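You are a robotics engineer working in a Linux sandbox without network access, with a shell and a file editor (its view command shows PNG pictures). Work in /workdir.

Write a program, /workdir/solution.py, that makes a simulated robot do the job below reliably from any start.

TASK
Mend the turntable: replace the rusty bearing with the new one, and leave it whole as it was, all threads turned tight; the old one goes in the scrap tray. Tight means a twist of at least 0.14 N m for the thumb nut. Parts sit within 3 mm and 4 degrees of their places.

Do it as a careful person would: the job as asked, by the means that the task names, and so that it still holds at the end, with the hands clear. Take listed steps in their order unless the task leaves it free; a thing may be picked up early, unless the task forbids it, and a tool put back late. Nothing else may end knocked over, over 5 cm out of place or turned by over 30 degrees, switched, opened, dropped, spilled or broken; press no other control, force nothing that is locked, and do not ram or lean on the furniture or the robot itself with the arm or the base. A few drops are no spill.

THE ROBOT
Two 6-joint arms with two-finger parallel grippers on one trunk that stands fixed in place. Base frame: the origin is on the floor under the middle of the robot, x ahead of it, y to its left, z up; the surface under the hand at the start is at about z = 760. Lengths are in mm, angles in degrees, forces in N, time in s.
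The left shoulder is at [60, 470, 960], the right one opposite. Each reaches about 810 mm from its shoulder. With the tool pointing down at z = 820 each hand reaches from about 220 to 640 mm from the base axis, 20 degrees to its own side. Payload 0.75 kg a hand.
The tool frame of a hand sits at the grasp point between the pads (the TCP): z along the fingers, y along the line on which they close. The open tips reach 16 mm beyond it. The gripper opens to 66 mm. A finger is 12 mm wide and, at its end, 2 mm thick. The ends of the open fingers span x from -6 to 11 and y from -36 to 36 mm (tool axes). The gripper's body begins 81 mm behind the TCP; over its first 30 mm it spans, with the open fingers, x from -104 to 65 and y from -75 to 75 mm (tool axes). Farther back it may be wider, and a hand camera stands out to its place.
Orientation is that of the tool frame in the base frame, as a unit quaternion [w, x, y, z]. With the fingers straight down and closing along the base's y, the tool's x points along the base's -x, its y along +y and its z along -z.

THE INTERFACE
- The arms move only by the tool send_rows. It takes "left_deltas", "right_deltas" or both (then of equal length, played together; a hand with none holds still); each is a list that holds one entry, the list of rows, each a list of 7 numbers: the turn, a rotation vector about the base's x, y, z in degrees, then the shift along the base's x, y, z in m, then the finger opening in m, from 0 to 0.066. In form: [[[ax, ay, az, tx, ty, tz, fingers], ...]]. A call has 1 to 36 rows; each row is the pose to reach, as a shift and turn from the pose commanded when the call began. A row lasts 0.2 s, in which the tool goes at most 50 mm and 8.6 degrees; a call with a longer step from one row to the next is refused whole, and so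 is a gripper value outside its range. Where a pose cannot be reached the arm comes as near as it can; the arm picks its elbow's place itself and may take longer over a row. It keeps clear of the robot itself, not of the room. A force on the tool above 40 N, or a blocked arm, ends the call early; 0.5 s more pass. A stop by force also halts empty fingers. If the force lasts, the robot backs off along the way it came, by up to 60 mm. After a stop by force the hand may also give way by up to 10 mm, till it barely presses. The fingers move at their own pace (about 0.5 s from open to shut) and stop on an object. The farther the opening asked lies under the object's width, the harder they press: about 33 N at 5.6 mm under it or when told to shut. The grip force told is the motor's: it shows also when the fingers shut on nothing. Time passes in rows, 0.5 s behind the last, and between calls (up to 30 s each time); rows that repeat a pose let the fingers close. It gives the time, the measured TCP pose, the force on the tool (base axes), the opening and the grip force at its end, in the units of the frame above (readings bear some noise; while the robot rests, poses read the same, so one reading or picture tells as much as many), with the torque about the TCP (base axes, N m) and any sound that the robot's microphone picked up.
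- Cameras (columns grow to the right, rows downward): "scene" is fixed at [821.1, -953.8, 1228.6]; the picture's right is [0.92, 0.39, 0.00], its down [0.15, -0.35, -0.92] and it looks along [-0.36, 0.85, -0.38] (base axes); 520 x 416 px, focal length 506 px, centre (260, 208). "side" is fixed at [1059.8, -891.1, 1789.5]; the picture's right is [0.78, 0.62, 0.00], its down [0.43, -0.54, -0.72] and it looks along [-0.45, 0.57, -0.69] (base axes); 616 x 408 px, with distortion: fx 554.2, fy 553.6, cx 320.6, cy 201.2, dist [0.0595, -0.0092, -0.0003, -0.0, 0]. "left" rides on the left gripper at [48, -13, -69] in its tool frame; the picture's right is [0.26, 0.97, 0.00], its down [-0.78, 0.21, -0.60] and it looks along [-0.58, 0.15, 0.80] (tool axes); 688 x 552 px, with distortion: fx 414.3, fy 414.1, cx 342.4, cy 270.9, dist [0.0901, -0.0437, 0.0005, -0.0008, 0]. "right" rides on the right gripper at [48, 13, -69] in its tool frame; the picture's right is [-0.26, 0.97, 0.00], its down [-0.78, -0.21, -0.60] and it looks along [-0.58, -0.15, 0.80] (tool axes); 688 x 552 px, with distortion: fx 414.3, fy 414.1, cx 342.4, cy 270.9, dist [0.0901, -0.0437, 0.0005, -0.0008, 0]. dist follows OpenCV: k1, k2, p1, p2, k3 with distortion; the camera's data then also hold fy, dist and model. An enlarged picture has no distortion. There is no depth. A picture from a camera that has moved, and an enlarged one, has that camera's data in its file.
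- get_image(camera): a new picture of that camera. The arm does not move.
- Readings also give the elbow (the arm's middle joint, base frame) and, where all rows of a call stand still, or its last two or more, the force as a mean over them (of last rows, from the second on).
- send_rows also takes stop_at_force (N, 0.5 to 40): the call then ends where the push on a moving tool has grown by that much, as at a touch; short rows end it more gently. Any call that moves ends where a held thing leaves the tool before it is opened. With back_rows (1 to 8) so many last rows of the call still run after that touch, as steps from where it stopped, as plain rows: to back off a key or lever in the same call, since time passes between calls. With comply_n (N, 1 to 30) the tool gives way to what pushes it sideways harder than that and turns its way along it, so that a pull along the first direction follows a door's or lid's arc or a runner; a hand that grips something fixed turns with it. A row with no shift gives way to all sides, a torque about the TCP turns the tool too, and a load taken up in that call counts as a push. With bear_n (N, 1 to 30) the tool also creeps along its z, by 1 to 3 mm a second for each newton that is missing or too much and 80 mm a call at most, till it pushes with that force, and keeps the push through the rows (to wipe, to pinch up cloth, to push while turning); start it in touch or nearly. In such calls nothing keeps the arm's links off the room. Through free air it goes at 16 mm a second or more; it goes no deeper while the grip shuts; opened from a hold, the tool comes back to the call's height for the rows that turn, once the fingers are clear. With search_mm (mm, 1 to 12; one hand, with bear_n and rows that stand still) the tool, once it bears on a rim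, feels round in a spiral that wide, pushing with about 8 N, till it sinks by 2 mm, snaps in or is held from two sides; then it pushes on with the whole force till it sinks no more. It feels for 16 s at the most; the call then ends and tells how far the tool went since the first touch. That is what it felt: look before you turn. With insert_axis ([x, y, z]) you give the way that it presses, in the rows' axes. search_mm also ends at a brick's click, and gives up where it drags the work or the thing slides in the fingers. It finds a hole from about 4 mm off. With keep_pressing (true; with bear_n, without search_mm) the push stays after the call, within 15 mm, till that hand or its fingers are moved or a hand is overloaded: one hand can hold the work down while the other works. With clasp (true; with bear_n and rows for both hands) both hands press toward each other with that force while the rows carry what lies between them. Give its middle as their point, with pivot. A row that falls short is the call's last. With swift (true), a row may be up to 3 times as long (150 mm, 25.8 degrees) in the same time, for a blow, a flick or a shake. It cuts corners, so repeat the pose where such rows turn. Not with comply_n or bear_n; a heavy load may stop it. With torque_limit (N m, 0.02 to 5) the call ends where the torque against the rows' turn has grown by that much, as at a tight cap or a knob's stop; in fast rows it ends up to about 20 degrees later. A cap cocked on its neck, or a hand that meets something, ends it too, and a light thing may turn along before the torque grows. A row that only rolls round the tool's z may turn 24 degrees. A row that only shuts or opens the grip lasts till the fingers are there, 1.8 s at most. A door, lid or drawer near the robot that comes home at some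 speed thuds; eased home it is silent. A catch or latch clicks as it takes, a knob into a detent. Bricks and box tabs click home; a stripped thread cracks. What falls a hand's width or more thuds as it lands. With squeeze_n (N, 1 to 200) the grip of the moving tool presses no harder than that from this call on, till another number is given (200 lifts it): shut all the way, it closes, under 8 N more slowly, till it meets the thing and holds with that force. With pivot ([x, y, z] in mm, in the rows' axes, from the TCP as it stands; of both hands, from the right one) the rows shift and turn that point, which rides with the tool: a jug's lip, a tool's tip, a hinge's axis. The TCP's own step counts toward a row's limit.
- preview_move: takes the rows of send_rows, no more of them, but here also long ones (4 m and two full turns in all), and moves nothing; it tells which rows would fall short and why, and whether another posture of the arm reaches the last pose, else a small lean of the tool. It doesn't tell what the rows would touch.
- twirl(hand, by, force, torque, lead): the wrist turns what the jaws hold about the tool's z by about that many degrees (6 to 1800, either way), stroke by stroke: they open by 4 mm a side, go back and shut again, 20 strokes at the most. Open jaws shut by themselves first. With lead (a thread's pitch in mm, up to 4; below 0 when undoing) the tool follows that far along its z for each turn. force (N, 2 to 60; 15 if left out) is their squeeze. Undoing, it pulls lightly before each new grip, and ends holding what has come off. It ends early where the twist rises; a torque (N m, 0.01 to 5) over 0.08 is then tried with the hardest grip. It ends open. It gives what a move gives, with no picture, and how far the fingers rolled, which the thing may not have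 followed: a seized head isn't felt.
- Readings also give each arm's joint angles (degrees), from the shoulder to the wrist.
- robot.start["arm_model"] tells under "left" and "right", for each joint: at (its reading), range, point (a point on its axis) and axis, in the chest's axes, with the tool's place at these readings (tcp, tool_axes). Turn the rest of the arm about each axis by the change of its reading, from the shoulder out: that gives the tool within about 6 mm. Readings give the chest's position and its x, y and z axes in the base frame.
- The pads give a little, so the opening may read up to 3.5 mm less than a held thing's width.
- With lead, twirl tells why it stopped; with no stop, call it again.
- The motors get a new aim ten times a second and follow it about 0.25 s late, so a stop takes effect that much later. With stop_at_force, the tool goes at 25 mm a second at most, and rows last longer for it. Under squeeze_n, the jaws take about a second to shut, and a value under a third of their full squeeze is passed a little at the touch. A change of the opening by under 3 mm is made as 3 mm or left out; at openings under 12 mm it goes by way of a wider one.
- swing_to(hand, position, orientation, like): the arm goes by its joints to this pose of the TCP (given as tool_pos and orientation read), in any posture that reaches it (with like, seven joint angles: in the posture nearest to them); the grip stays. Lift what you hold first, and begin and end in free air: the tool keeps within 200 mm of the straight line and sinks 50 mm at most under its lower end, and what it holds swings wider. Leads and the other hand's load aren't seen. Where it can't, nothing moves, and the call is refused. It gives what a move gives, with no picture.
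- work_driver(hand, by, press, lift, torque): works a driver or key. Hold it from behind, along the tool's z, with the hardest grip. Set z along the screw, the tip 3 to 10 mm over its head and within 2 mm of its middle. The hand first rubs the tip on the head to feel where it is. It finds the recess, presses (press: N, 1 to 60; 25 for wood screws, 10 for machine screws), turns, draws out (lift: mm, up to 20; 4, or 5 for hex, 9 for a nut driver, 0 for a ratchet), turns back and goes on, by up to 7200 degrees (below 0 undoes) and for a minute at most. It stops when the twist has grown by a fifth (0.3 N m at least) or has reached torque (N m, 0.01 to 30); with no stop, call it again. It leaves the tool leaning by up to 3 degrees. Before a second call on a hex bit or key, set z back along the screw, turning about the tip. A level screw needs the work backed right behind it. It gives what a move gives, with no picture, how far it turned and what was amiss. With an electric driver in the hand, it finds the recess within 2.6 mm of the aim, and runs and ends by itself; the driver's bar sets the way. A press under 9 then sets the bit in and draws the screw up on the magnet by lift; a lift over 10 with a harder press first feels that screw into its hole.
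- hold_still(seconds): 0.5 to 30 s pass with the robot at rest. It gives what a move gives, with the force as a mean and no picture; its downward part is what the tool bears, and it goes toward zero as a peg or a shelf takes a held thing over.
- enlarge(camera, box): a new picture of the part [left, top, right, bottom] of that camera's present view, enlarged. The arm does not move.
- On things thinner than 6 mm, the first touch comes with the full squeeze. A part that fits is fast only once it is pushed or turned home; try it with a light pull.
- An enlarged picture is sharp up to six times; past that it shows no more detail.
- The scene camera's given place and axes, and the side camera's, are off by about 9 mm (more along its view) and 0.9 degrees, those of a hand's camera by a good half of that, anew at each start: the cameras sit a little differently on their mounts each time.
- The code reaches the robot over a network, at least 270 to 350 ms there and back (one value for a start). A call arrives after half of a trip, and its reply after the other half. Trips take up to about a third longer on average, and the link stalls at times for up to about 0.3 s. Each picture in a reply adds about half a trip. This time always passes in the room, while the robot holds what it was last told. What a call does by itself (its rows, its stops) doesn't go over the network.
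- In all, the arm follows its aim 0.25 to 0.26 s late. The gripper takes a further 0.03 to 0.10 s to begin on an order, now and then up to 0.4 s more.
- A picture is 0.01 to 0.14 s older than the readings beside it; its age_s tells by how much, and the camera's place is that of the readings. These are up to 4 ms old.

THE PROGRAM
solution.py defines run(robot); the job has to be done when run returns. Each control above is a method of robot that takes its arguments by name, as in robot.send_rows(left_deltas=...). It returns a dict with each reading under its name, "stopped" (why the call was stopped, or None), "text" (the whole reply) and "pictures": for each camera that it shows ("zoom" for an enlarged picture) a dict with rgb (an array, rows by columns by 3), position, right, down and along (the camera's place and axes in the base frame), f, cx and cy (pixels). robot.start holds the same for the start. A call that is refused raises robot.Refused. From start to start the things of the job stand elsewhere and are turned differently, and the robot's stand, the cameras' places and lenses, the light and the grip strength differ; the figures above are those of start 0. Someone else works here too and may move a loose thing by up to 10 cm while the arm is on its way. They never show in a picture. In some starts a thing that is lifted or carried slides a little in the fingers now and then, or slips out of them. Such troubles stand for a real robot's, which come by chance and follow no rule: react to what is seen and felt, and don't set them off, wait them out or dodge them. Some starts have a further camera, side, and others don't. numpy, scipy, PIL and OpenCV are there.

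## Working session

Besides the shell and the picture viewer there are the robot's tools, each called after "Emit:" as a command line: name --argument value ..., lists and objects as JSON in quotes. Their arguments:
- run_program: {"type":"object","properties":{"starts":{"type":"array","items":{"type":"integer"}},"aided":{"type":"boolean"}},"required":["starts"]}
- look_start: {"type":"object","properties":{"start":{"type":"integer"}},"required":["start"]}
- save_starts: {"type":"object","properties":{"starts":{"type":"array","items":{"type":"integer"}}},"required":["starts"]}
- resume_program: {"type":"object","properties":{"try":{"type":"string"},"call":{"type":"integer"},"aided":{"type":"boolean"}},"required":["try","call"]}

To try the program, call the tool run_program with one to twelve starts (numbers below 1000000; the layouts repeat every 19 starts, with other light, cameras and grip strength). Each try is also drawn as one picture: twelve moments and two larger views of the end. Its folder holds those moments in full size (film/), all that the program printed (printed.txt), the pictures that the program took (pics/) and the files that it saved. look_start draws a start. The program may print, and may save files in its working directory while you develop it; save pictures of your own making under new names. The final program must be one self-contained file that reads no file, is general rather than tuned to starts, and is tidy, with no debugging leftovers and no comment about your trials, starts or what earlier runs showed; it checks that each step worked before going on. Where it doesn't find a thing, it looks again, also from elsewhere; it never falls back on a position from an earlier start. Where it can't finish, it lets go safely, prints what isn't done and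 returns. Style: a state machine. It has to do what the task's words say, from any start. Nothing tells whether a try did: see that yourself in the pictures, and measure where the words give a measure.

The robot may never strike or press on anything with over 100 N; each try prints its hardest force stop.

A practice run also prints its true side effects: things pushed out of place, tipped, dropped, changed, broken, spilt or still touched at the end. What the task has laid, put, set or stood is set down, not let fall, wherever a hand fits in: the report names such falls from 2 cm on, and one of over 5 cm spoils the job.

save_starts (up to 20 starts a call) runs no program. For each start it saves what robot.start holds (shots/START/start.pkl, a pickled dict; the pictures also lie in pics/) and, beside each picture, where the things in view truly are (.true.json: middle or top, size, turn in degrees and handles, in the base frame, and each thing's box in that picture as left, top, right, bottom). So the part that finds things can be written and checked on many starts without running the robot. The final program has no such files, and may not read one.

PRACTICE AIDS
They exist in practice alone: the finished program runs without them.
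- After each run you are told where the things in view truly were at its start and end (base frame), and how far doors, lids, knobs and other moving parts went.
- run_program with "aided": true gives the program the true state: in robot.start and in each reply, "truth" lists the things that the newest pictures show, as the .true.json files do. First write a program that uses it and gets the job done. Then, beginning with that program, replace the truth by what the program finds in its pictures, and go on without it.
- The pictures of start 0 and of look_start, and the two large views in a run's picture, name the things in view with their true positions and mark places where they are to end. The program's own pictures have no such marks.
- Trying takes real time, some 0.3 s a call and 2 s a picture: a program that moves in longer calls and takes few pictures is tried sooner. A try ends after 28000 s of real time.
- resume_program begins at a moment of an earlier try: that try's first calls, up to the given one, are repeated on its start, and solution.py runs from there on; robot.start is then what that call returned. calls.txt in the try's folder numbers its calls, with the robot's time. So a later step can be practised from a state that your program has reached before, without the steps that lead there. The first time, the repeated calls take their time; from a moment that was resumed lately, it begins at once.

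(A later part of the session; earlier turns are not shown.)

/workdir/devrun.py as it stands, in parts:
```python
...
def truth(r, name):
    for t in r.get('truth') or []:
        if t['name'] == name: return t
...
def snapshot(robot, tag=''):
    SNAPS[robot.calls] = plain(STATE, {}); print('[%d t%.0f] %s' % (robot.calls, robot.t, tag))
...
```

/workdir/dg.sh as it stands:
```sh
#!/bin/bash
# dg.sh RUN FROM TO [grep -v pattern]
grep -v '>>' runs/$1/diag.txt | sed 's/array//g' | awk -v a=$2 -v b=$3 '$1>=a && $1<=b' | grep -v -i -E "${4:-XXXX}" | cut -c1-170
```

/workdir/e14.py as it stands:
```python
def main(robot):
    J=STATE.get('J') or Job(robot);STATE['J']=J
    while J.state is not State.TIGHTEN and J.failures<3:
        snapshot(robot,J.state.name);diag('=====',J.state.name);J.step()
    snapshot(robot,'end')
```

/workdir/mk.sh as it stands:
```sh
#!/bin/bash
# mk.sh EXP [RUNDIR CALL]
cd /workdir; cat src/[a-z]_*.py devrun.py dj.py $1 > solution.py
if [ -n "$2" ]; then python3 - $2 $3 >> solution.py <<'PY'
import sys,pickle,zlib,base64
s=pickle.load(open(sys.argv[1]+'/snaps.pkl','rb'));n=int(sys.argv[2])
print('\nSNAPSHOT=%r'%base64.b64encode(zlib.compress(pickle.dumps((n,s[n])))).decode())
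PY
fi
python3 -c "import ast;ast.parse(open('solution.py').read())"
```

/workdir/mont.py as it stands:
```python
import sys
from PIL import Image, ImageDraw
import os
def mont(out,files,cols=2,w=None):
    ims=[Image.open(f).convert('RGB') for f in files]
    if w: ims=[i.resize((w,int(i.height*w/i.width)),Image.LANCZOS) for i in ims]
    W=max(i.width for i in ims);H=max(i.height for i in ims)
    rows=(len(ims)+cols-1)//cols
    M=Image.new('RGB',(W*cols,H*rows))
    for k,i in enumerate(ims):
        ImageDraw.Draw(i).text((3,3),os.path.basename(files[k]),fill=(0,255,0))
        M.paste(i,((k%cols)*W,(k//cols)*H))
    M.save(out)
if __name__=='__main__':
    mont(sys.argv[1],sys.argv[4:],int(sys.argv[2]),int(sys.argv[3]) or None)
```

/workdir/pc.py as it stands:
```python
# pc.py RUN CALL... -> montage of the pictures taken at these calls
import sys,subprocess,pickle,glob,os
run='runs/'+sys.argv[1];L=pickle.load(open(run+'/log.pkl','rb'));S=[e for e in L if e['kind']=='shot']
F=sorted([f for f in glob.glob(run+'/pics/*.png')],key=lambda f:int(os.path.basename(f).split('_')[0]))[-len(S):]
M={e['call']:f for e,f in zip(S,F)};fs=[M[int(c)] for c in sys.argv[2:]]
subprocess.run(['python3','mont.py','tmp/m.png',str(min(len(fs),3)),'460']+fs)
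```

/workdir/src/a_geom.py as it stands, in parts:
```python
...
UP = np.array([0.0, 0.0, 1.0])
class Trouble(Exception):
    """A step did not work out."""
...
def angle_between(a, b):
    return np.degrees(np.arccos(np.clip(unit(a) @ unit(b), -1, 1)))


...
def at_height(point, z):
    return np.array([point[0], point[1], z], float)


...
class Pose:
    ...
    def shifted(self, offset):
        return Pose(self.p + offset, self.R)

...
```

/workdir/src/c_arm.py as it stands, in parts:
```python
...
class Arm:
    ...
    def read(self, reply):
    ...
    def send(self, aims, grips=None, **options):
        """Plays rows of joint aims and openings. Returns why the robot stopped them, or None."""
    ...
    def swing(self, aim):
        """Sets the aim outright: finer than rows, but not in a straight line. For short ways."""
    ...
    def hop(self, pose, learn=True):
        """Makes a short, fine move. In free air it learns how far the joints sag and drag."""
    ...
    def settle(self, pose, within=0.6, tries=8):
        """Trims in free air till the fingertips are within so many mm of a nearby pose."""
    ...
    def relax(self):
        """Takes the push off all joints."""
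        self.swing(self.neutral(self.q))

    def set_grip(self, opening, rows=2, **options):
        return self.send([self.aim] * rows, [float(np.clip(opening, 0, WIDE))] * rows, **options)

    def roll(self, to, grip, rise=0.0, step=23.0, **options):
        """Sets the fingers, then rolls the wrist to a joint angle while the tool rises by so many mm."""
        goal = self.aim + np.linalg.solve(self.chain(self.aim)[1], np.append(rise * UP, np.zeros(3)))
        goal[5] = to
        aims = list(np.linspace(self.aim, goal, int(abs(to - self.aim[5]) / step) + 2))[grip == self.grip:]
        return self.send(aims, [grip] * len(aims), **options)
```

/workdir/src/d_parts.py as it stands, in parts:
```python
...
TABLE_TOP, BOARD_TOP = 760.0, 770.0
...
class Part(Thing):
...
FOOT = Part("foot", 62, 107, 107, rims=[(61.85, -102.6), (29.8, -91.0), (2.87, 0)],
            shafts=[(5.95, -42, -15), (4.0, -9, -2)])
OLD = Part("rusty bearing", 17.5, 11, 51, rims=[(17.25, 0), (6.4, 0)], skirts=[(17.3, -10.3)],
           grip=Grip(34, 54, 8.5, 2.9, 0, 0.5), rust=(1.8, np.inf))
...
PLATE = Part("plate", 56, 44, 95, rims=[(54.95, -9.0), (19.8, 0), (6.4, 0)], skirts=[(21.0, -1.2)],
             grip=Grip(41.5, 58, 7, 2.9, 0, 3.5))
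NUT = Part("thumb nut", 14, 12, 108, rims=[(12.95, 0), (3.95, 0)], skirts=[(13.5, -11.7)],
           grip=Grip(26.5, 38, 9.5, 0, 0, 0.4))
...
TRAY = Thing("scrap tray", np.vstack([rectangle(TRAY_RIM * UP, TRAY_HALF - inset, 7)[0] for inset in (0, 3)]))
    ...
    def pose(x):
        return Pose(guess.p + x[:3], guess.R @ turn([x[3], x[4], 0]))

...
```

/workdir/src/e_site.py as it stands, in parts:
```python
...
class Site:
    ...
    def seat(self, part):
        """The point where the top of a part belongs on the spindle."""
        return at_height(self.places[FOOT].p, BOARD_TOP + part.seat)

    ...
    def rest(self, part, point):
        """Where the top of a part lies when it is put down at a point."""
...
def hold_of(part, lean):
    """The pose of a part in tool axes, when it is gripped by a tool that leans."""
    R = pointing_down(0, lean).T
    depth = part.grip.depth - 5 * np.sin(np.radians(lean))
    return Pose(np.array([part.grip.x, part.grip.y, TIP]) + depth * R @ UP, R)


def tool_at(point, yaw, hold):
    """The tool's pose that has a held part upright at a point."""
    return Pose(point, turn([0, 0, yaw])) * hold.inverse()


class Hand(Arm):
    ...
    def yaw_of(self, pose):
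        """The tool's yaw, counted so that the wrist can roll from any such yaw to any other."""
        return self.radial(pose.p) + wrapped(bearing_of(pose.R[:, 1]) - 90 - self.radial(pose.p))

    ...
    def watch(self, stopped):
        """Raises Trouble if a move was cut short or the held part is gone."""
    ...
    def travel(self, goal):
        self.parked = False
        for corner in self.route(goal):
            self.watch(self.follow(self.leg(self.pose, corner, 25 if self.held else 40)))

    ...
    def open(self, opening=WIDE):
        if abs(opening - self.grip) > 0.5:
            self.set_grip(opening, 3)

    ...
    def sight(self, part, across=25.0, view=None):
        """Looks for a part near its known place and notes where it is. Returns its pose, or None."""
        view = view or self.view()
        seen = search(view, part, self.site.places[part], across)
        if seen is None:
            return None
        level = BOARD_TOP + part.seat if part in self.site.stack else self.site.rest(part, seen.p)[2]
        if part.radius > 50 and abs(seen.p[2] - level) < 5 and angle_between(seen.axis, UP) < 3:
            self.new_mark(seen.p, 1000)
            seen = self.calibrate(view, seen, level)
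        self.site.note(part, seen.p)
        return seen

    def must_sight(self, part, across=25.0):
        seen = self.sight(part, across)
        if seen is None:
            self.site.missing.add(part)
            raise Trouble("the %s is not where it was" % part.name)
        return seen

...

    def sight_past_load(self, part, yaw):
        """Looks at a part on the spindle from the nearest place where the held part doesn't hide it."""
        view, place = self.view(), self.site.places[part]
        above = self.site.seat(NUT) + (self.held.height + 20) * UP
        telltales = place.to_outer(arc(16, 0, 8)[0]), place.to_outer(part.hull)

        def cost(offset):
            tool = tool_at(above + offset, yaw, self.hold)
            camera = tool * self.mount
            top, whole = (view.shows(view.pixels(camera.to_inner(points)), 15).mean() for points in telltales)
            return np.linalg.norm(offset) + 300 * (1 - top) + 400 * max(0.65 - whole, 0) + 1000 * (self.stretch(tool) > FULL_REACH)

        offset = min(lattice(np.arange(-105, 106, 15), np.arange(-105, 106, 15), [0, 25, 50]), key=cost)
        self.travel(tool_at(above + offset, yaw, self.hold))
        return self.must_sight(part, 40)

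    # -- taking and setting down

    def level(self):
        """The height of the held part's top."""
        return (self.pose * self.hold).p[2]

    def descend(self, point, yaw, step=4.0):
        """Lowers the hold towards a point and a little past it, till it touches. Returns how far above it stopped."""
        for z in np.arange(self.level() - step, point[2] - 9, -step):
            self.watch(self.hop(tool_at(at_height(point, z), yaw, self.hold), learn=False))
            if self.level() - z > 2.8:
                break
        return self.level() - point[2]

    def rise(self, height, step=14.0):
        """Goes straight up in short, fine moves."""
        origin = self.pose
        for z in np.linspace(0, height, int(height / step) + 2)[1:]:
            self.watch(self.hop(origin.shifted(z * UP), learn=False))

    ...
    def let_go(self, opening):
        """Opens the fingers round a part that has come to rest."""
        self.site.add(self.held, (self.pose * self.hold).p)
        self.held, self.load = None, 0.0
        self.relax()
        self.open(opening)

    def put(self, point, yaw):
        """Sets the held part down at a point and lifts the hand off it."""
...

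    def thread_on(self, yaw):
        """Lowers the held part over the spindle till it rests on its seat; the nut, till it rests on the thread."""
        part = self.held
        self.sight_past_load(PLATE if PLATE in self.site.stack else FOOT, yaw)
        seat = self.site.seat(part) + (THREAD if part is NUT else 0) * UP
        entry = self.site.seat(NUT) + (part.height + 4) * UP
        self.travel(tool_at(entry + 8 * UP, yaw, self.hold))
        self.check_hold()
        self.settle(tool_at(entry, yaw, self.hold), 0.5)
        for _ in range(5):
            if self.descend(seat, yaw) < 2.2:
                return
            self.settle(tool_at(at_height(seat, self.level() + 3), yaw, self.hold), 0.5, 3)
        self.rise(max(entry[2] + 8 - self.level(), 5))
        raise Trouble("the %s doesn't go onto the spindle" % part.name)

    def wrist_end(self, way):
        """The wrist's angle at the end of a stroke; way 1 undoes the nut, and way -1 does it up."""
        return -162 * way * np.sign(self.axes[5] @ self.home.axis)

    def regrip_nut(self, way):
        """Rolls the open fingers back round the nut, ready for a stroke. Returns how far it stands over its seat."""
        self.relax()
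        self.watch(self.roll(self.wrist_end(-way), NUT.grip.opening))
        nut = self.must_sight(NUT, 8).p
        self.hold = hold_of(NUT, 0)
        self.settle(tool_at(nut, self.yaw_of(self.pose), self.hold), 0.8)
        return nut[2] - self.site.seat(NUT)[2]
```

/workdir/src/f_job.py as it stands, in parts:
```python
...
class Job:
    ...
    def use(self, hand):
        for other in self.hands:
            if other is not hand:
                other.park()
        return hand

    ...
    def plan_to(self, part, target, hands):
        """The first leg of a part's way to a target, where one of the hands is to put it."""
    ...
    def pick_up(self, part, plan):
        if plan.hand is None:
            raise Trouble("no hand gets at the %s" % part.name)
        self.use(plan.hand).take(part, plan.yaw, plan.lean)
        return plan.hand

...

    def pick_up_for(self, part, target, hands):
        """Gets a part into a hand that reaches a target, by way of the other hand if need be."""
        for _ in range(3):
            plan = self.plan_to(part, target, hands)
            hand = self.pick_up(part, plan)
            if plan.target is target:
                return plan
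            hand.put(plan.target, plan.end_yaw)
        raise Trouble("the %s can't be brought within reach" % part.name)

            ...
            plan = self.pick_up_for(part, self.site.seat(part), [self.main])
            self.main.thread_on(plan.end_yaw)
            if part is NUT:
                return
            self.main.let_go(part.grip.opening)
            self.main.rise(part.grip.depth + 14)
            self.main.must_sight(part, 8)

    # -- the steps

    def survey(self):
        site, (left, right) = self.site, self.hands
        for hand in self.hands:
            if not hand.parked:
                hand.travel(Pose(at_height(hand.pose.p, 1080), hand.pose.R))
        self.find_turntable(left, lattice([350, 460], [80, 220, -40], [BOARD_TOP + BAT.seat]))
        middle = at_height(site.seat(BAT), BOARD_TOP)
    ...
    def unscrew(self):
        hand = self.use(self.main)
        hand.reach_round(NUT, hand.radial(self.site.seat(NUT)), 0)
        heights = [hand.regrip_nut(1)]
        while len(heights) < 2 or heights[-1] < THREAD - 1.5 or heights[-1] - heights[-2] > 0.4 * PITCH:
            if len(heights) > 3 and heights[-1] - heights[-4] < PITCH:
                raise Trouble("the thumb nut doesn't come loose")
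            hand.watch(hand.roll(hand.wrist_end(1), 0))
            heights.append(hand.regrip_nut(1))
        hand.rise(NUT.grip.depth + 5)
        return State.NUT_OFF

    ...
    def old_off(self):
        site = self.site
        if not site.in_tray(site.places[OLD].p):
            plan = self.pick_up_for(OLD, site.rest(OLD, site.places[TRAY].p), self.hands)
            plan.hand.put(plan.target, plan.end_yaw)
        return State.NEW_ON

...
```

```bash
cd /workdir && python3 - <<'EOF'
s=open('src/e_site.py').read()
i=s.index('    def sight_past_load(');j=s.index('    # -- taking and setting down')
s=s[:i]+s[j:]
s=s.replace('''        level = BOARD_TOP + part.seat if part in self.site.stack else self.site.rest(part, seen.p)[2]
        if part.radius > 50 and abs(seen.p[2] - level) < 5 and angle_between(seen.axis, UP) < 3:
''','''        level = BOARD_TOP + part.seat
        if part in self.site.stack and part.radius > 50 and abs(seen.p[2] - level) < 3 and angle_between(seen.axis, UP) < 2:
''')
s=s.replace('''    def thread_on(self, yaw):''','''    def sight_spindle(self, yaw, hold):
        """Measures where the spindle is, from the pose in which a part is going to be put on."""
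        self.open()
        self.travel(tool_at(self.site.seat(NUT) + 35 * UP, yaw, hold))
        self.must_sight(PLATE if PLATE in self.site.stack else FOOT)

    def thread_on(self, yaw):''')
s=s.replace("        self.sight_past_load(PLATE if PLATE in self.site.stack else FOOT, yaw)\n","")
s=s.replace("self.settle(tool_at(entry, yaw, self.hold), 0.5)","self.settle(tool_at(entry, yaw, self.hold), 0.9)")
i=s.index("        for _ in range(5):\n            if self.descend(seat");j=s.index("    def wrist_end(")
s=s[:i]+'''        for _ in range(5):
            above = self.descend(seat, yaw)
            if above < 2.2:
                break
            self.hop(tool_at(at_height(seat, self.level() + 3), yaw, self.hold), learn=False)
        if abs(above) > (2.2 if above > 0 else 4.5):
            raise Trouble("the %s doesn't go onto the spindle" % part.name)

'''+s[j:]
open('src/e_site.py','w').write(s)
s=open('src/f_job.py').read()
i=s.index('    def pick_up_for(');j=s.index('    # -- the steps')
s=s[:i]+'''    def bring_near(self, part, target, hands):
        """The plan for one of the hands to bring a part to a target, once the part lies within that hand's reach."""
        for _ in range(3):
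            plan = self.plan_to(part, target, hands)
            if plan.target is target:
                return plan
            self.pick_up(part, plan).put(plan.target, plan.end_yaw)
        raise Trouble("the %s can't be brought within reach" % part.name)

    def put_on(self, part):
        if part in self.site.stack:
            return
        plan = self.bring_near(part, self.site.seat(part), [self.main])
        hand = self.use(self.main)
        hand.sight_spindle(plan.end_yaw, hold_of(part, plan.lean))
        self.pick_up(part, plan).thread_on(plan.end_yaw)
        if part is NUT:
            return
        hand.let_go(part.grip.opening)
        hand.rise(part.grip.depth + 14)
        hand.must_sight(part, 8)

'''+s[j:]
s=s.replace('''            plan = self.pick_up_for(OLD, site.rest(OLD, site.places[TRAY].p), self.hands)
            plan.hand.put(plan.target, plan.end_yaw)''','''            plan = self.bring_near(OLD, site.rest(OLD, site.places[TRAY].p), self.hands)
            self.pick_up(OLD, plan).put(plan.target, plan.end_yaw)''')
open('src/f_job.py','w').write(s)
EOF
./mk.sh e14.py runs/021_start2 313
```

```text
(no output)
```

Emit:
resume_program --try "021_start2" --call 313 --aided true

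```text
start 2: the program ran to its end; ended at 552 s after 71 calls; force stops 0; side effects: whirler nut is still touched; picture: runs/022_start2/film.png
truly, at the start (base frame, mm): turntable foot middle [398.0, 103.0, 824.0], turned -113.0 degrees; new bearing middle [371.0, -119.0, 776.0], turned 93.0 degrees; turntable plate middle [398.0, 103.0, 843.0], turned -113.0 degrees; wooden bat middle [398.0, 103.0, 867.0], turned -113.0 degrees; thumb nut middle [398.0, 103.0, 872.0], turned -113.0 degrees; rusty bearing middle [398.0, 103.0, 816.0], turned -113.0 degrees; whirler scrap top [464.0, -155.0, 774.0], turned -92.0 degrees; scrap tray middle [464.0, -155.0, 783.0], turned -92.0 degrees; repair board middle [413.0, 72.0, 778.0], turned -92.0 degrees; turntable leaflet middle [391.0, -484.0, 893.0], turned -87.0 degrees; painted plate middle [699.0, -17.0, 771.0], turned -90.0 degrees
truly, at the end (base frame, mm): turntable foot middle [398.0, 103.0, 824.0], turned -113.0 degrees; new bearing middle [399.0, 103.0, 816.0], turned 123.0 degrees; turntable plate middle [398.0, 103.0, 843.0], turned -115.0 degrees; wooden bat middle [472.0, 290.0, 806.0], turned -114.0 degrees; thumb nut middle [398.0, 103.0, 879.0], turned -33.0 degrees; rusty bearing middle [467.0, -156.0, 780.0], turned -110.0 degrees; whirler scrap top [464.0, -155.0, 774.0], turned -92.0 degrees; repair board middle [413.0, 72.0, 778.0], turned -92.0 degrees; scrap tray middle [464.0, -155.0, 783.0], turned -92.0 degrees; phone middle [659.0, 283.0, 765.0], turned -126.0 degrees; painted plate middle [699.0, -17.0, 771.0], turned -90.0 degrees; turntable leaflet middle [391.0, -484.0, 893.0], turned -87.0 degrees; palette middle [799.0, 142.0, 766.0], turned -52.0 degrees
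[313 t0] PLATE_ON
[355 t514] NUT_ON
[384 t552] end
```

```bash
cd /workdir && ./dg.sh 022_start2 313 400 'travel|fits' | cut -c1-150 | grep -v -E '^(32[0-9]|36[0-9]) +(hop|HOP)'
```

```text
313 ===== PLATE_ON
317 sight left foot [404.42 111.78 877.  ] ax [ 0.07 -0.03] d [6.42 8.78 0.  ] true (([398., 103., 877.]), 0)
320 sight left plate [322.97 231.54 814.06] ax [0.03 0.06] d [3.97 8.54 0.06] true (([319., 223., 814.]), 0)
322 sight left plate [322.65 231.34 813.72] ax [ 0.07 -0.03] d [ 3.65  8.34 -0.28] true (([319., 223., 814.]), 0)
328 hold plate [ 2.74 -0.    8.13] ax [-0.25  0.19] world ax [-0.66  0.71] d [ 3.04  8.27 -1.28] true (([322., 221., 832.]), 1) w 41.0
328 took plate left e0 lean 0 yaw -45 to [404.69 111.94 865.  ] -45
332 hold plate [2.75 0.01 8.14] ax [-0.29  0.23] world ax [-0.2   0.39] d [ 6.17  9.04 -0.95] true (([398., 102., 935.]), 1) w 41.0
333   hop left [406.3  109.83 934.16] err [ 0.51 -1.26  1.91 -0.48 -0.42 -0.29] Fz 1.9
334   hop left [406.3  109.83 934.16] err [ 0.3   0.21 -0.38  0.2  -0.05 -0.01] Fz -5.9
335   HOP left [406.3  109.83 929.78] err [ 0.53 -0.84 -0.96 -0.27 -0.23 -0.16] Fz 2.0
336   HOP left [406.3  109.83 925.78] err [ 0.27 -0.82  0.96 -0.32 -0.11 -0.01] Fz 2.6
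337   HOP left [406.3  109.83 921.78] err [ 1.01  0.36  0.16  0.03 -0.08  0.21] Fz 0.5
338   HOP left [406.3  109.83 917.78] err [ 0.9  -0.81 -1.26 -0.26 -0.08 -0.07] Fz 2.4
339   HOP left [406.3  109.83 913.78] err [ 0.35 -0.6   0.11 -0.19 -0.16 -0.17] Fz 2.5
340   HOP left [406.3  109.83 909.78] err [ 0.39 -0.84  0.54 -0.31 -0.27 -0.18] Fz 3.1
341   HOP left [406.3  109.83 905.78] err [ 0.24 -0.96  0.53 -0.31 -0.25 -0.2 ] Fz 2.4
342   HOP left [406.3  109.83 901.78] err [ 0.64 -0.45  0.33  0.1  -0.12  0.14] Fz 2.0
343   HOP left [406.3  109.83 897.78] err [ 0.54 -0.96  0.76 -0.06 -0.13  0.06] Fz 1.4
344   HOP left [406.3  109.83 893.78] err [ 0.87 -0.85  0.97 -0.14 -0.07 -0.04] Fz 2.8
345   HOP left [406.3  109.83 889.78] err [ 0.6  -0.17  0.22 -0.21 -0.15  0.08] Fz 2.1
346   HOP left [406.3  109.83 885.78] err [ 0.65 -0.67  0.89 -0.27 -0.34  0.27] Fz 3.2
347   HOP left [406.3  109.83 881.78] err [-0.21 -0.27 -0.73  0.15  0.07  0.04] Fz 0.3
348   HOP left [406.3  109.83 877.78] err [ 0.33 -0.6   0.4  -0.35 -0.03 -0.04] Fz 2.3
349   HOP left [406.3  109.83 873.78] err [ 0.11 -0.26 -0.63 -0.07 -0.03 -0.08] Fz 0.6
350   HOP left [406.3  109.83 869.78] err [ 0.23 -0.27  3.4  -0.02 -0.11 -0.14] Fz 7.7
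350 descend left 0.026525855996169412
353   HOP left [407.04 108.87 883.57] err [-0.22 -0.13  0.53  0.09  0.21  0.05] Fz -7.3
354   HOP left [407.04 108.87 894.07] err [-0.18  0.39  0.73 -0.07 -0.08  0.03] Fz -7.8
355 sight left plate [404.64 111.84 865.02] ax [0.05 0.01] d [6.64 8.84 0.02] true (([398., 103., 865.]), 0)
355 ===== NUT_ON
358 sight left plate [404.66 112.03 865.02] ax [0.02 0.01] d [6.66 9.03 0.02] true (([398., 103., 865.]), 0)
361 sight left thumb nut [326.78 363.05 781.62] ax [1.44 0.02] d [ 0.78  8.05 -0.38] true (([326., 355., 782.]), 0)
363 sight left thumb nut [326.39 362.87 782.43] ax [-0.05 -0.85] d [0.39 7.87 0.43] true (([326., 355., 782.]), 0)
369 hold thumb nut [-0.14 -0.06  6.8 ] ax [-0.33 -0.07] world ax [-1.    0.03] d [ 0.2   7.86 -0.76] true (([330., 353., 800.]), 1) w 26.3
369 took thumb nut left e1 lean 0 yaw -45 to [404.64 111.84 878.  ] -45
372 hold thumb nut [-0.17  0.01  6.83] ax [-0.19 -0.1 ] world ax [ 0.24 -0.05] d [ 6.73  9.03 -1.09] true (([397., 102., 901.]), 1) w 26.3
373   hop left [404.52 112.16 900.83] err [-0.25 -0.14 -2.05  0.03 -0.03 -0.11] Fz 4.4
374   hop left [404.52 112.16 900.83] err [ 0.35  0.82  1.87  0.02 -0.17  0.15] Fz -5.5
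375   hop left [404.52 112.16 900.83] err [ 0.63 -1.09  0.25 -0.13 -0.18 -0.01] Fz 1.2
376   hop left [404.52 112.16 900.83] err [-0.94  0.09 -0.15  0.15  0.22 -0.18] Fz -2.7
377   hop left [404.52 112.16 900.83] err [ 0.42  0.99  0.12  0.15 -0.05  0.07] Fz -1.8
378   hop left [404.52 112.16 900.83] err [ 0.53 -0.8  -0.58 -0.26 -0.19  0.06] Fz 0.5
379   hop left [404.52 112.16 900.83] err [-0.82 -0.19 -1.92  0.15  0.23 -0.19] Fz -1.6
380   hop left [404.52 112.16 900.83] err [ 0.93 -1.12  1.14 -0.31 -0.25 -0.14] Fz -5.3
381   HOP left [404.52 112.16 897.96] err [ 0.23  0.88 -0.77 -0.02 -0.08  0.21] Fz 5.1
382   HOP left [404.52 112.16 893.96] err [-0.52 -0.1  -1.09 -0.02  0.05  0.04] Fz 4.7
383   HOP left [404.52 112.16 889.96] err [ 0.02 -0.32  2.03 -0.02 -0.08 -0.2 ] Fz 14.5
384   HOP left [404.52 112.16 885.96] err [ 0.07 -0.29  5.86 -0.06 -0.11  0.3 ] Fz 18.2
384 descend left 0.001280470934943878
```

```bash
cd /workdir && cat > e15.py <<'EOF'
def tr(robot):
    r=robot.get_image(camera='left');return [(truth(r,n) or {}).get('yaw') for n in ('thumb nut','turntable foot','turntable plate')],(truth(r,'thumb nut') or {}).get('centre')
def rp(H,tag,robot): print(tag,'J6 %.1f lead %.2f'%(H.q[5],H.aim[5]-H.q[5]),'M',H.moment,'Fz',H.reply['left_contact_force'][2],'z %.1f'%H.pose.p[2],tr(robot))
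def main(robot):
    J=STATE['J'];H=J.main
    H.relax();H.hop(H.pose.shifted([0,0,-2]),False)
    s=H.roll(H.wrist_end(-1),0,step=12);rp(H,'first %s'%s,robot)
    H.let_go(NUT.grip.opening)
    for k in range(9):
        h=H.regrip_nut(-1);snapshot(robot,'height %.2f'%h)
        if h<2.0: break
        s=H.roll(H.wrist_end(-1),0,rise=-2,step=16,torque_limit=0.15);rp(H,'stroke %s'%s,robot)
    for rep in range(3):
        H.set_grip(0)
        while H.aim[5]>-150:
            s=H.roll(H.aim[5]-(15 if abs(H.moment[2])<0.1 else 2),0,step=8);rp(H,'  step %s'%s,robot) if abs(H.moment[2])>0.07 or H.aim[5]<-150 else None
            if abs(H.moment[2])>0.3: snapshot(robot,'tight');return
        h=H.regrip_nut(-1);snapshot(robot,'height %.2f'%h)
EOF
./mk.sh e15.py runs/022_start2 384
```

```text
(no output)
```

Emit:
resume_program --try "022_start2" --call 384 --aided true

```text
start 2: the program ran to its end; ended at 743 s after 140 calls; force stops 0; side effects: whirler nut is still touched; picture: runs/023_start2/film.png
truly, at the start (base frame, mm): turntable foot middle [398.0, 103.0, 824.0], turned -113.0 degrees; new bearing middle [371.0, -119.0, 776.0], turned 93.0 degrees; turntable plate middle [398.0, 103.0, 843.0], turned -113.0 degrees; wooden bat middle [398.0, 103.0, 867.0], turned -113.0 degrees; thumb nut middle [398.0, 103.0, 872.0], turned -113.0 degrees; rusty bearing middle [398.0, 103.0, 816.0], turned -113.0 degrees; whirler scrap top [464.0, -155.0, 774.0], turned -92.0 degrees; scrap tray middle [464.0, -155.0, 783.0], turned -92.0 degrees; repair board middle [413.0, 72.0, 778.0], turned -92.0 degrees; turntable leaflet middle [391.0, -484.0, 893.0], turned -87.0 degrees; painted plate middle [699.0, -17.0, 771.0], turned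 -90.0 degrees
truly, at the end (base frame, mm): turntable foot middle [392.0, 104.0, 824.0], turned -121.0 degrees; new bearing middle [393.0, 104.0, 816.0], turned 115.0 degrees; turntable plate middle [392.0, 104.0, 843.0], turned -123.0 degrees; wooden bat middle [471.0, 290.0, 806.0], turned -114.0 degrees; thumb nut middle [392.0, 104.0, 872.0], turned -36.0 degrees; rusty bearing middle [466.0, -156.0, 780.0], turned -110.0 degrees; whirler scrap top [464.0, -155.0, 774.0], turned -92.0 degrees; repair board middle [413.0, 72.0, 778.0], turned -92.0 degrees; scrap tray middle [464.0, -155.0, 783.0], turned -92.0 degrees; phone middle [659.0, 283.0, 765.0], turned -126.0 degrees; painted plate middle [699.0, -17.0, 771.0], turned -90.0 degrees; turntable leaflet middle [391.0, -484.0, 893.0], turned -87.0 degrees; palette middle [799.0, 142.0, 766.0], turned -52.0 degrees
one J6 -129.1 lead -0.46 M [-0.28 -0.14  0.12] Fz -5.7 z 886.3 ([21.0, -121.0, -122.0], [392.0, 105.0, 873.0])
  step None J6 -131.1 lead -0.46 M [0.15 0.34 0.1 ] Fz -0.5 z 886.2 ([19.0, -121.0, -122.0], [392.0, 105.0, 873.0])
  step None J6 -132.9 lead -0.66 M [0.1  0.27 0.09] Fz -1.6 z 886.2 ([18.0, -121.0, -122.0], [392.0, 105.0, 873.0])
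  step None J6 -147.9 lead -0.66 M [-0.26 -0.13  0.11] Fz -6.2 z 886.2 ([3.0, -121.0, -122.0], [392.0, 105.0, 873.0])
  step None J6 -149.9 lead -0.66 M [0.17 0.33 0.1 ] Fz 0.1 z 886.2 ([1.0, -121.0, -122.0], [392.0, 105.0, 873.0])
[466 t678] height 0.77
  step None J6 117.2 lead -0.63 M [-0.19 -0.05  0.1 ] Fz 1.7 z 885.5 ([-45.0, -121.0, -122.0], [392.0, 105.0, 873.0])
  step None J6 -109.9 lead -0.53 M [-0.37 -0.13  0.1 ] Fz 1.1 z 884.4 ([89.0, -121.0, -122.0], [392.0, 104.0, 872.0])
  step None J6 -156.7 lead -0.73 M [-0.35 -0.04  0.06] Fz 2.3 z 884.3 ([41.0, -121.0, -122.0], [392.0, 104.0, 872.0])
[496 t717] height 0.11
  step None J6 147.4 lead -0.40 M [-0.06 -0.01  0.1 ] Fz -0.2 z 884.8 ([27.0, -121.0, -122.0], [392.0, 104.0, 872.0])
  step None J6 130.7 lead -0.70 M [ 0.01 -0.01  0.08] Fz 1.2 z 884.9 ([11.0, -121.0, -122.0], [392.0, 104.0, 872.0])
  step None J6 115.7 lead -0.70 M [0.07 0.05 0.1 ] Fz -0.9 z 884.7 ([-4.0, -121.0, -122.0], [392.0, 104.0, 872.0])
  step None J6 113.3 lead -0.30 M [0.19 0.24 0.09] Fz 0.7 z 884.6 ([-7.0, -121.0, -122.0], [392.0, 104.0, 872.0])
  step None J6 98.8 lead -0.80 M [-0.09 -0.19  0.13] Fz -0.3 z 884.6 ([-21.0, -121.0, -122.0], [392.0, 104.0, 872.0])
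  step None J6 96.9 lead -0.90 M [0.17 0.25 0.17] Fz 0.8 z 884.6 ([-23.0, -121.0, -122.0], [392.0, 104.0, 872.0])
  step None J6 94.9 lead -0.90 M [0.31 0.23 0.14] Fz 4.1 z 884.5 ([-25.0, -121.0, -122.0], [392.0, 104.0, 872.0])
  step None J6 93.2 lead -1.20 M [-0.23 -0.15  0.19] Fz 0.1 z 884.5 ([-27.0, -121.0, -122.0], [392.0, 104.0, 872.0])
  step None J6 90.9 lead -0.90 M [0.3  0.29 0.19] Fz 2.4 z 884.4 ([-29.0, -121.0, -123.0], [392.0, 104.0, 872.0])
  step None J6 89.4 lead -1.40 M [-0.2  -0.15  0.26] Fz 0.3 z 884.7 ([-31.0, -121.0, -123.0], [392.0, 104.0, 872.0])
  step None J6 87.1 lead -1.10 M [0.31 0.35 0.22] Fz 2.4 z 884.6 ([-33.0, -121.0, -123.0], [392.0, 104.0, 872.0])
  step None J6 85.4 lead -1.40 M [-0.18 -0.19  0.27] Fz -0.6 z 884.6 ([-35.0, -121.0, -123.0], [392.0, 104.0, 872.0])
  step None J6 83.5 lead -1.50 M [-0.29 -0.2   0.33] Fz -0.2 z 884.6 ([-36.0, -121.0, -123.0], [392.0, 104.0, 872.0])
[524 t743] tight
```

```bash
cd /workdir && head -32 runs/023_start2/printed.txt | cut -c1-170; ./dg.sh 023_start2 384 470 'travel|fits' | cut -c1-150; grep '>>' runs/023_start2/diag.txt | cut -c1-250 | head
```

```text
first None J6 -161.6 lead -0.40 M [ 0.08  0.03 -0.04] Fz 7.9 z 891.2 ([165.0, -113.0, -115.0], [398.0, 103.0, 879.0])
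[399 t574] height 6.31
stroke None J6 -161.0 lead -1.00 M [-0.22 -0.04  0.1 ] Fz 0.3 z 889.7 ([-159.0, -117.0, -118.0], [397.0, 104.0, 878.0])
[404 t586] height 5.60
stroke None J6 -161.3 lead -0.70 M [0.13 0.15 0.06] Fz 0.1 z 889.1 ([-122.0, -117.0, -118.0], [397.0, 104.0, 877.0])
[409 t599] height 4.48
stroke None J6 -161.4 lead -0.60 M [0.21 0.13 0.01] Fz 3.8 z 888.7 ([-85.0, -117.0, -118.0], [397.0, 104.0, 876.0])
[415 t613] height 3.19
stroke None J6 -161.5 lead -0.50 M [ 0.12 -0.06 -0.01] Fz 9.3 z 885.5 ([-46.0, -117.0, -118.0], [397.0, 104.0, 874.0])
[422 t627] height 1.91
  step None J6 56.8 lead -0.36 M [0.2  0.1  0.12] Fz -0.4 z 886.8 ([-151.0, -119.0, -120.0], [394.0, 104.0, 874.0])
  step None J6 -64.9 lead -0.66 M [0.   0.12 0.08] Fz 0.3 z 886.5 ([86.0, -120.0, -122.0], [393.0, 104.0, 874.0])
  step None J6 -94.9 lead -0.66 M [-0.16  0.07  0.11] Fz -2.4 z 886.3 ([56.0, -120.0, -122.0], [393.0, 104.0, 874.0])
  step None J6 -97.0 lead -0.56 M [-0.43 -0.15  0.14] Fz -6.4 z 886.2 ([54.0, -120.0, -122.0], [393.0, 104.0, 874.0])
  step None J6 -99.4 lead -0.16 M [-0.34 -0.33  0.08] Fz -8.2 z 886.4 ([51.0, -121.0, -122.0], [392.0, 105.0, 874.0])
  step None J6 -129.1 lead -0.46 M [-0.28 -0.14  0.12] Fz -5.7 z 886.3 ([21.0, -121.0, -122.0], [392.0, 105.0, 873.0])
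  step None J6 -131.1 lead -0.46 M [0.15 0.34 0.1 ] Fz -0.5 z 886.2 ([19.0, -121.0, -122.0], [392.0, 105.0, 873.0])
  step None J6 -132.9 lead -0.66 M [0.1  0.27 0.09] Fz -1.6 z 886.2 ([18.0, -121.0, -122.0], [392.0, 105.0, 873.0])
  step None J6 -147.9 lead -0.66 M [-0.26 -0.13  0.11] Fz -6.2 z 886.2 ([3.0, -121.0, -122.0], [392.0, 105.0, 873.0])
  step None J6 -149.9 lead -0.66 M [0.17 0.33 0.1 ] Fz 0.1 z 886.2 ([1.0, -121.0, -122.0], [392.0, 105.0, 873.0])
[466 t678] height 0.77
  step None J6 117.2 lead -0.63 M [-0.19 -0.05  0.1 ] Fz 1.7 z 885.5 ([-45.0, -121.0, -122.0], [392.0, 105.0, 873.0])
  step None J6 -109.9 lead -0.53 M [-0.37 -0.13  0.1 ] Fz 1.1 z 884.4 ([89.0, -121.0, -122.0], [392.0, 104.0, 872.0])
  step None J6 -156.7 lead -0.73 M [-0.35 -0.04  0.06] Fz 2.3 z 884.3 ([41.0, -121.0, -122.0], [392.0, 104.0, 872.0])
[496 t717] height 0.11
  step None J6 147.4 lead -0.40 M [-0.06 -0.01  0.1 ] Fz -0.2 z 884.8 ([27.0, -121.0, -122.0], [392.0, 104.0, 872.0])
  step None J6 130.7 lead -0.70 M [ 0.01 -0.01  0.08] Fz 1.2 z 884.9 ([11.0, -121.0, -122.0], [392.0, 104.0, 872.0])
  step None J6 115.7 lead -0.70 M [0.07 0.05 0.1 ] Fz -0.9 z 884.7 ([-4.0, -121.0, -122.0], [392.0, 104.0, 872.0])
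  step None J6 113.3 lead -0.30 M [0.19 0.24 0.09] Fz 0.7 z 884.6 ([-7.0, -121.0, -122.0], [392.0, 104.0, 872.0])
  step None J6 98.8 lead -0.80 M [-0.09 -0.19  0.13] Fz -0.3 z 884.6 ([-21.0, -121.0, -122.0], [392.0, 104.0, 872.0])
  step None J6 96.9 lead -0.90 M [0.17 0.25 0.17] Fz 0.8 z 884.6 ([-23.0, -121.0, -122.0], [392.0, 104.0, 872.0])
  step None J6 94.9 lead -0.90 M [0.31 0.23 0.14] Fz 4.1 z 884.5 ([-25.0, -121.0, -122.0], [392.0, 104.0, 872.0])
386   HOP left [404.44 112.01 889.96] err [ 0.05  0.09  1.86 -0.09 -0.09  0.01] Fz 15.4
393 sight left thumb nut [403.49 112.33 884.31] ax [-0.25  0.58] d [ 5.49  9.33 -0.69] true (([398., 103., 885.]), 0)
394   hop left [403.49 112.33 890.81] err [-0.53  1.21 -1.12  0.14  0.18  0.01] Fz -1.3
395   hop left [403.49 112.33 890.81] err [-1.11 -0.62 -1.4   0.14  0.18  0.01] Fz -0.3
396   hop left [403.49 112.33 890.81] err [ 0.71 -0.77  0.12 -0.13  0.06 -0.07] Fz -7.5
397   hop left [403.49 112.33 890.81] err [ 0.42  0.04  1.46 -0.37 -0.46  0.32] Fz -1.8
398   hop left [403.49 112.33 890.81] err [-1.68 -0.4  -0.36  0.13  0.41  0.01] Fz -0.8
399   hop left [403.49 112.33 890.81] err [ 0.03 -0.55 -0.48  0.02  0.06 -0.09] Fz -0.7
399 nut height 6.31
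404 sight left thumb nut [402.29 113.78 883.6 ] ax [-0.59  0.59] d [ 5.29  9.78 -0.4 ] true (([397., 104., 884.]), 0)
404 nut height 5.60
409 sight left thumb nut [401.84 114.05 882.48] ax [-0.1  0.7] d [ 4.84 10.05 -0.52] true (([397., 104., 883.]), 0)
409 nut height 4.48
414 sight left thumb nut [402.04 113.84 881.19] ax [-0.67  0.24] d [ 5.04  9.84 -0.81] true (([397., 104., 882.]), 0)
415   hop left [402.04 113.84 887.69] err [ 0.5   0.17 -0.08  0.17 -0.07  0.05] Fz 5.3
415 nut height 3.19
420 sight left thumb nut [402.02 113.99 879.91] ax [-0.3   0.59] d [ 5.02  9.99 -0.09] true (([397., 104., 880.]), 0)
421   hop left [402.02 113.99 886.41] err [ 0.7   0.53 -0.58  0.12  0.02  0.32] Fz -1.6
422   hop left [402.02 113.99 886.41] err [ 0.02  0.07  0.11 -0.02 -0.11  0.02] Fz -0.7
422 nut height 1.91
462 sight left thumb nut [397.5  114.06 878.77] ax [-0.17  0.54] d [ 5.5   9.06 -0.23] true (([392., 105., 879.]), 0)
463   hop left [397.5  114.06 885.27] err [ 2.02 -1.46  1.07 -0.5  -0.17  0.21] Fz 1.3
464   hop left [397.5  114.06 885.27] err [-0.08  0.79 -0.11  0.22  0.24  0.27] Fz -1.9
465   hop left [397.5  114.06 885.27] err [-0.49  1.1  -0.03  0.2  -0.05  0.01] Fz -2.1
466   hop left [397.5  114.06 885.27] err [-0.56  0.02  0.1  -0.09 -0.06 -0.33] Fz 0.7
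466 nut height 0.77
```

```bash
cd /workdir && python3 - <<'EOF'
s=open('src/c_arm.py').read()
s=s.replace('''    def set_grip(''','''    def press(self, force):
        """Pushes straight down on what the hand holds fast, or with 0 no longer."""
        self.load, self.load_centre = -force, np.zeros(3)
        self.relax()

    def set_grip(''')
i=s.index('    def roll(')
s=s[:i]+'''    def roll(self, to, step=23.0, **options):
        """Rolls the wrist to a joint angle, step degrees a row."""
        goal = np.append(self.aim[:5], to)
        return self.send(list(np.linspace(self.aim, goal, int(abs(to - self.aim[5]) / step) + 2))[1:], **options)
'''
open('src/c_arm.py','w').write(s)
s=open('src/e_site.py').read()
s=s.replace('''        self.relax()
        self.watch(self.roll(self.wrist_end(-way), NUT.grip.opening))
''','''        self.press(0)
        self.open(NUT.grip.opening)
        self.watch(self.roll(self.wrist_end(-way)))
''')
s=s.replace('''self.yaw_of(self.pose), self.hold), 0.8)
''','''self.yaw_of(self.pose), self.hold), 0.8)
        self.set_grip(0)
        self.press(9)
''')
open('src/e_site.py','w').write(s)
s=open('src/f_job.py').read()
s=s.replace("hand.roll(hand.wrist_end(1), 0)","hand.roll(hand.wrist_end(1))")
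open('src/f_job.py','w').write(s)
EOF
cat > e15.py <<'EOF'
def tr(robot):
    r=robot.get_image(camera='left');return [(truth(r,n) or {}).get('yaw') for n in ('thumb nut','turntable foot','turntable plate')],(truth(r,'thumb nut') or {}).get('centre')
def rp(H,tag,robot): print(tag,'J6 %.1f lead %.2f'%(H.q[5],H.aim[5]-H.q[5]),'M',H.moment,'Fz',H.reply['left_contact_force'][2],'z %.1f'%H.pose.p[2],tr(robot))
def main(robot):
    J=STATE['J'];H=J.main
    H.press(6)
    s=H.roll(H.wrist_end(-1),step=12);rp(H,'first %s'%s,robot)
    H.let_go(NUT.grip.opening)
    for k in range(10):
        h=H.regrip_nut(-1);snapshot(robot,'height %.2f Fz %.1f'%(h,H.reply['left_contact_force'][2]))
        s=H.roll(H.wrist_end(-1),step=20 if h>2.2 else 6,torque_limit=0.2 if h>2.2 else 0.08);rp(H,'stroke %s'%s,robot)
        if s: break
    for k in range(6):
        a=H.aim.copy();a[5]=H.q[5]-4;H.swing(a);rp(H,'nudge',robot)
        if H.moment[2]>0.3: break
    H.press(0);rp(H,'relaxed',robot);H.open(38);H.must_sight(NUT,8);rp(H,'open',robot);snapshot(robot,'tight')
EOF
./mk.sh e15.py runs/022_start2 384
```

```text
(no output)
```

Emit:
resume_program --try "022_start2" --call 384 --aided true

```text
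start 2: the program ran to its end; ended at 713 s after 91 calls; force stops 0; side effects: none; picture: runs/024_start2/film.png
truly, at the start (base frame, mm): turntable foot middle [398.0, 103.0, 824.0], turned -113.0 degrees; new bearing middle [371.0, -119.0, 776.0], turned 93.0 degrees; turntable plate middle [398.0, 103.0, 843.0], turned -113.0 degrees; wooden bat middle [398.0, 103.0, 867.0], turned -113.0 degrees; thumb nut middle [398.0, 103.0, 872.0], turned -113.0 degrees; rusty bearing middle [398.0, 103.0, 816.0], turned -113.0 degrees; whirler scrap top [464.0, -155.0, 774.0], turned -92.0 degrees; scrap tray middle [464.0, -155.0, 783.0], turned -92.0 degrees; repair board middle [413.0, 72.0, 778.0], turned -92.0 degrees; turntable leaflet middle [391.0, -484.0, 893.0], turned -87.0 degrees; painted plate middle [699.0, -17.0, 771.0], turned -90.0 degrees
truly, at the end (base frame, mm): turntable foot middle [394.0, 105.0, 824.0], turned -115.0 degrees; new bearing middle [394.0, 105.0, 816.0], turned 121.0 degrees; turntable plate middle [393.0, 105.0, 843.0], turned -117.0 degrees; wooden bat middle [471.0, 291.0, 806.0], turned -114.0 degrees; thumb nut middle [394.0, 105.0, 872.0], turned -30.0 degrees; rusty bearing middle [466.0, -155.0, 780.0], turned -110.0 degrees; whirler scrap top [464.0, -154.0, 774.0], turned -92.0 degrees; repair board middle [412.0, 73.0, 778.0], turned -92.0 degrees; scrap tray middle [464.0, -154.0, 783.0], turned -92.0 degrees; phone middle [659.0, 283.0, 765.0], turned -126.0 degrees; painted plate middle [699.0, -17.0, 771.0], turned -90.0 degrees; turntable leaflet middle [391.0, -484.0, 893.0], turned -87.0 degrees; palette middle [799.0, 142.0, 766.0], turned -52.0 degrees
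first None J6 -161.5 lead -0.50 M [ 0.31  0.04 -0.01] Fz 9.0 z 891.3 ([165.0, -113.0, -115.0], [398.0, 103.0, 879.0])
[394 t569] height 6.43 Fz 14.0
stroke None J6 -161.3 lead -0.70 M [-0.25  0.03  0.07] Fz 3.6 z 890.5 ([-160.0, -113.0, -115.0], [398.0, 103.0, 878.0])
[409 t592] height 5.33 Fz 9.9
stroke None J6 -161.1 lead -0.90 M [-0.3  -0.3   0.07] Fz 4.2 z 885.1 ([-123.0, -115.0, -117.0], [396.0, 103.0, 877.0])
[418 t608] height 3.95 Fz 8.4
stroke None J6 -161.3 lead -0.70 M [-0.29 -0.15  0.07] Fz 6.4 z 887.6 ([-86.0, -115.0, -117.0], [395.0, 103.0, 876.0])
[426 t623] height 3.25 Fz 10.2
stroke None J6 -161.4 lead -0.60 M [0.16 0.08 0.08] Fz 8.0 z 887.2 ([-45.0, -115.0, -117.0], [395.0, 104.0, 874.0])
[437 t642] height 1.64 Fz 9.4
stroke None J6 -161.4 lead -0.60 M [-0.21 -0.01  0.02] Fz 5.5 z 886.2 ([-11.0, -115.0, -117.0], [395.0, 104.0, 873.0])
[446 t667] height 0.73 Fz 8.6
stroke None J6 -161.7 lead -0.30 M [0.11 0.22 0.04] Fz 9.3 z 885.9 ([24.0, -115.0, -117.0], [394.0, 105.0, 872.0])
[456 t694] height -0.04 Fz 9.0
stroke stopped in row 9 (left hand): the torque grew by the amount asked; the commanded pose is now the measured one J6 116.0 lead 0.11 M [ 0.13  0.21 -0.2 ] Fz 2.5 z 883.1 ([-21.0, -115.0, -117.0], [394.0, 105.0, 872.0])
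nudge J6 112.9 lead -0.90 M [0.25 0.12 0.18] Fz 11.8 z 883.0 ([-24.0, -115.0, -117.0], [394.0, 105.0, 872.0])
nudge J6 110.1 lead -1.20 M [-0.21 -0.22  0.26] Fz 6.4 z 883.1 ([-27.0, -115.0, -117.0], [394.0, 105.0, 872.0])
nudge J6 107.3 lead -1.20 M [-0.21 -0.22  0.28] Fz 5.0 z 883.0 ([-29.0, -115.0, -117.0], [394.0, 105.0, 872.0])
nudge J6 104.3 lead -1.00 M [-0.27 -0.29  0.28] Fz 6.0 z 883.0 ([-30.0, -115.0, -117.0], [394.0, 105.0, 872.0])
nudge J6 101.3 lead -1.00 M [0.18 0.18 0.17] Fz 11.4 z 882.5 ([-30.0, -115.0, -117.0], [394.0, 105.0, 872.0])
nudge J6 98.0 lead -0.70 M [-0.24 -0.41  0.12] Fz 3.4 z 882.6 ([-30.0, -115.0, -117.0], [394.0, 105.0, 872.0])
relaxed J6 97.8 lead 0.31 M [-0.24 -0.16 -0.04] Fz -5.3 z 882.7 ([-30.0, -115.0, -117.0], [394.0, 105.0, 872.0])
open J6 98.3 lead -0.23 M [-0.26 -0.09  0.04] Fz -2.4 z 882.8 ([-30.0, -115.0, -117.0], [394.0, 105.0, 872.0])
[475 t711] tight
```

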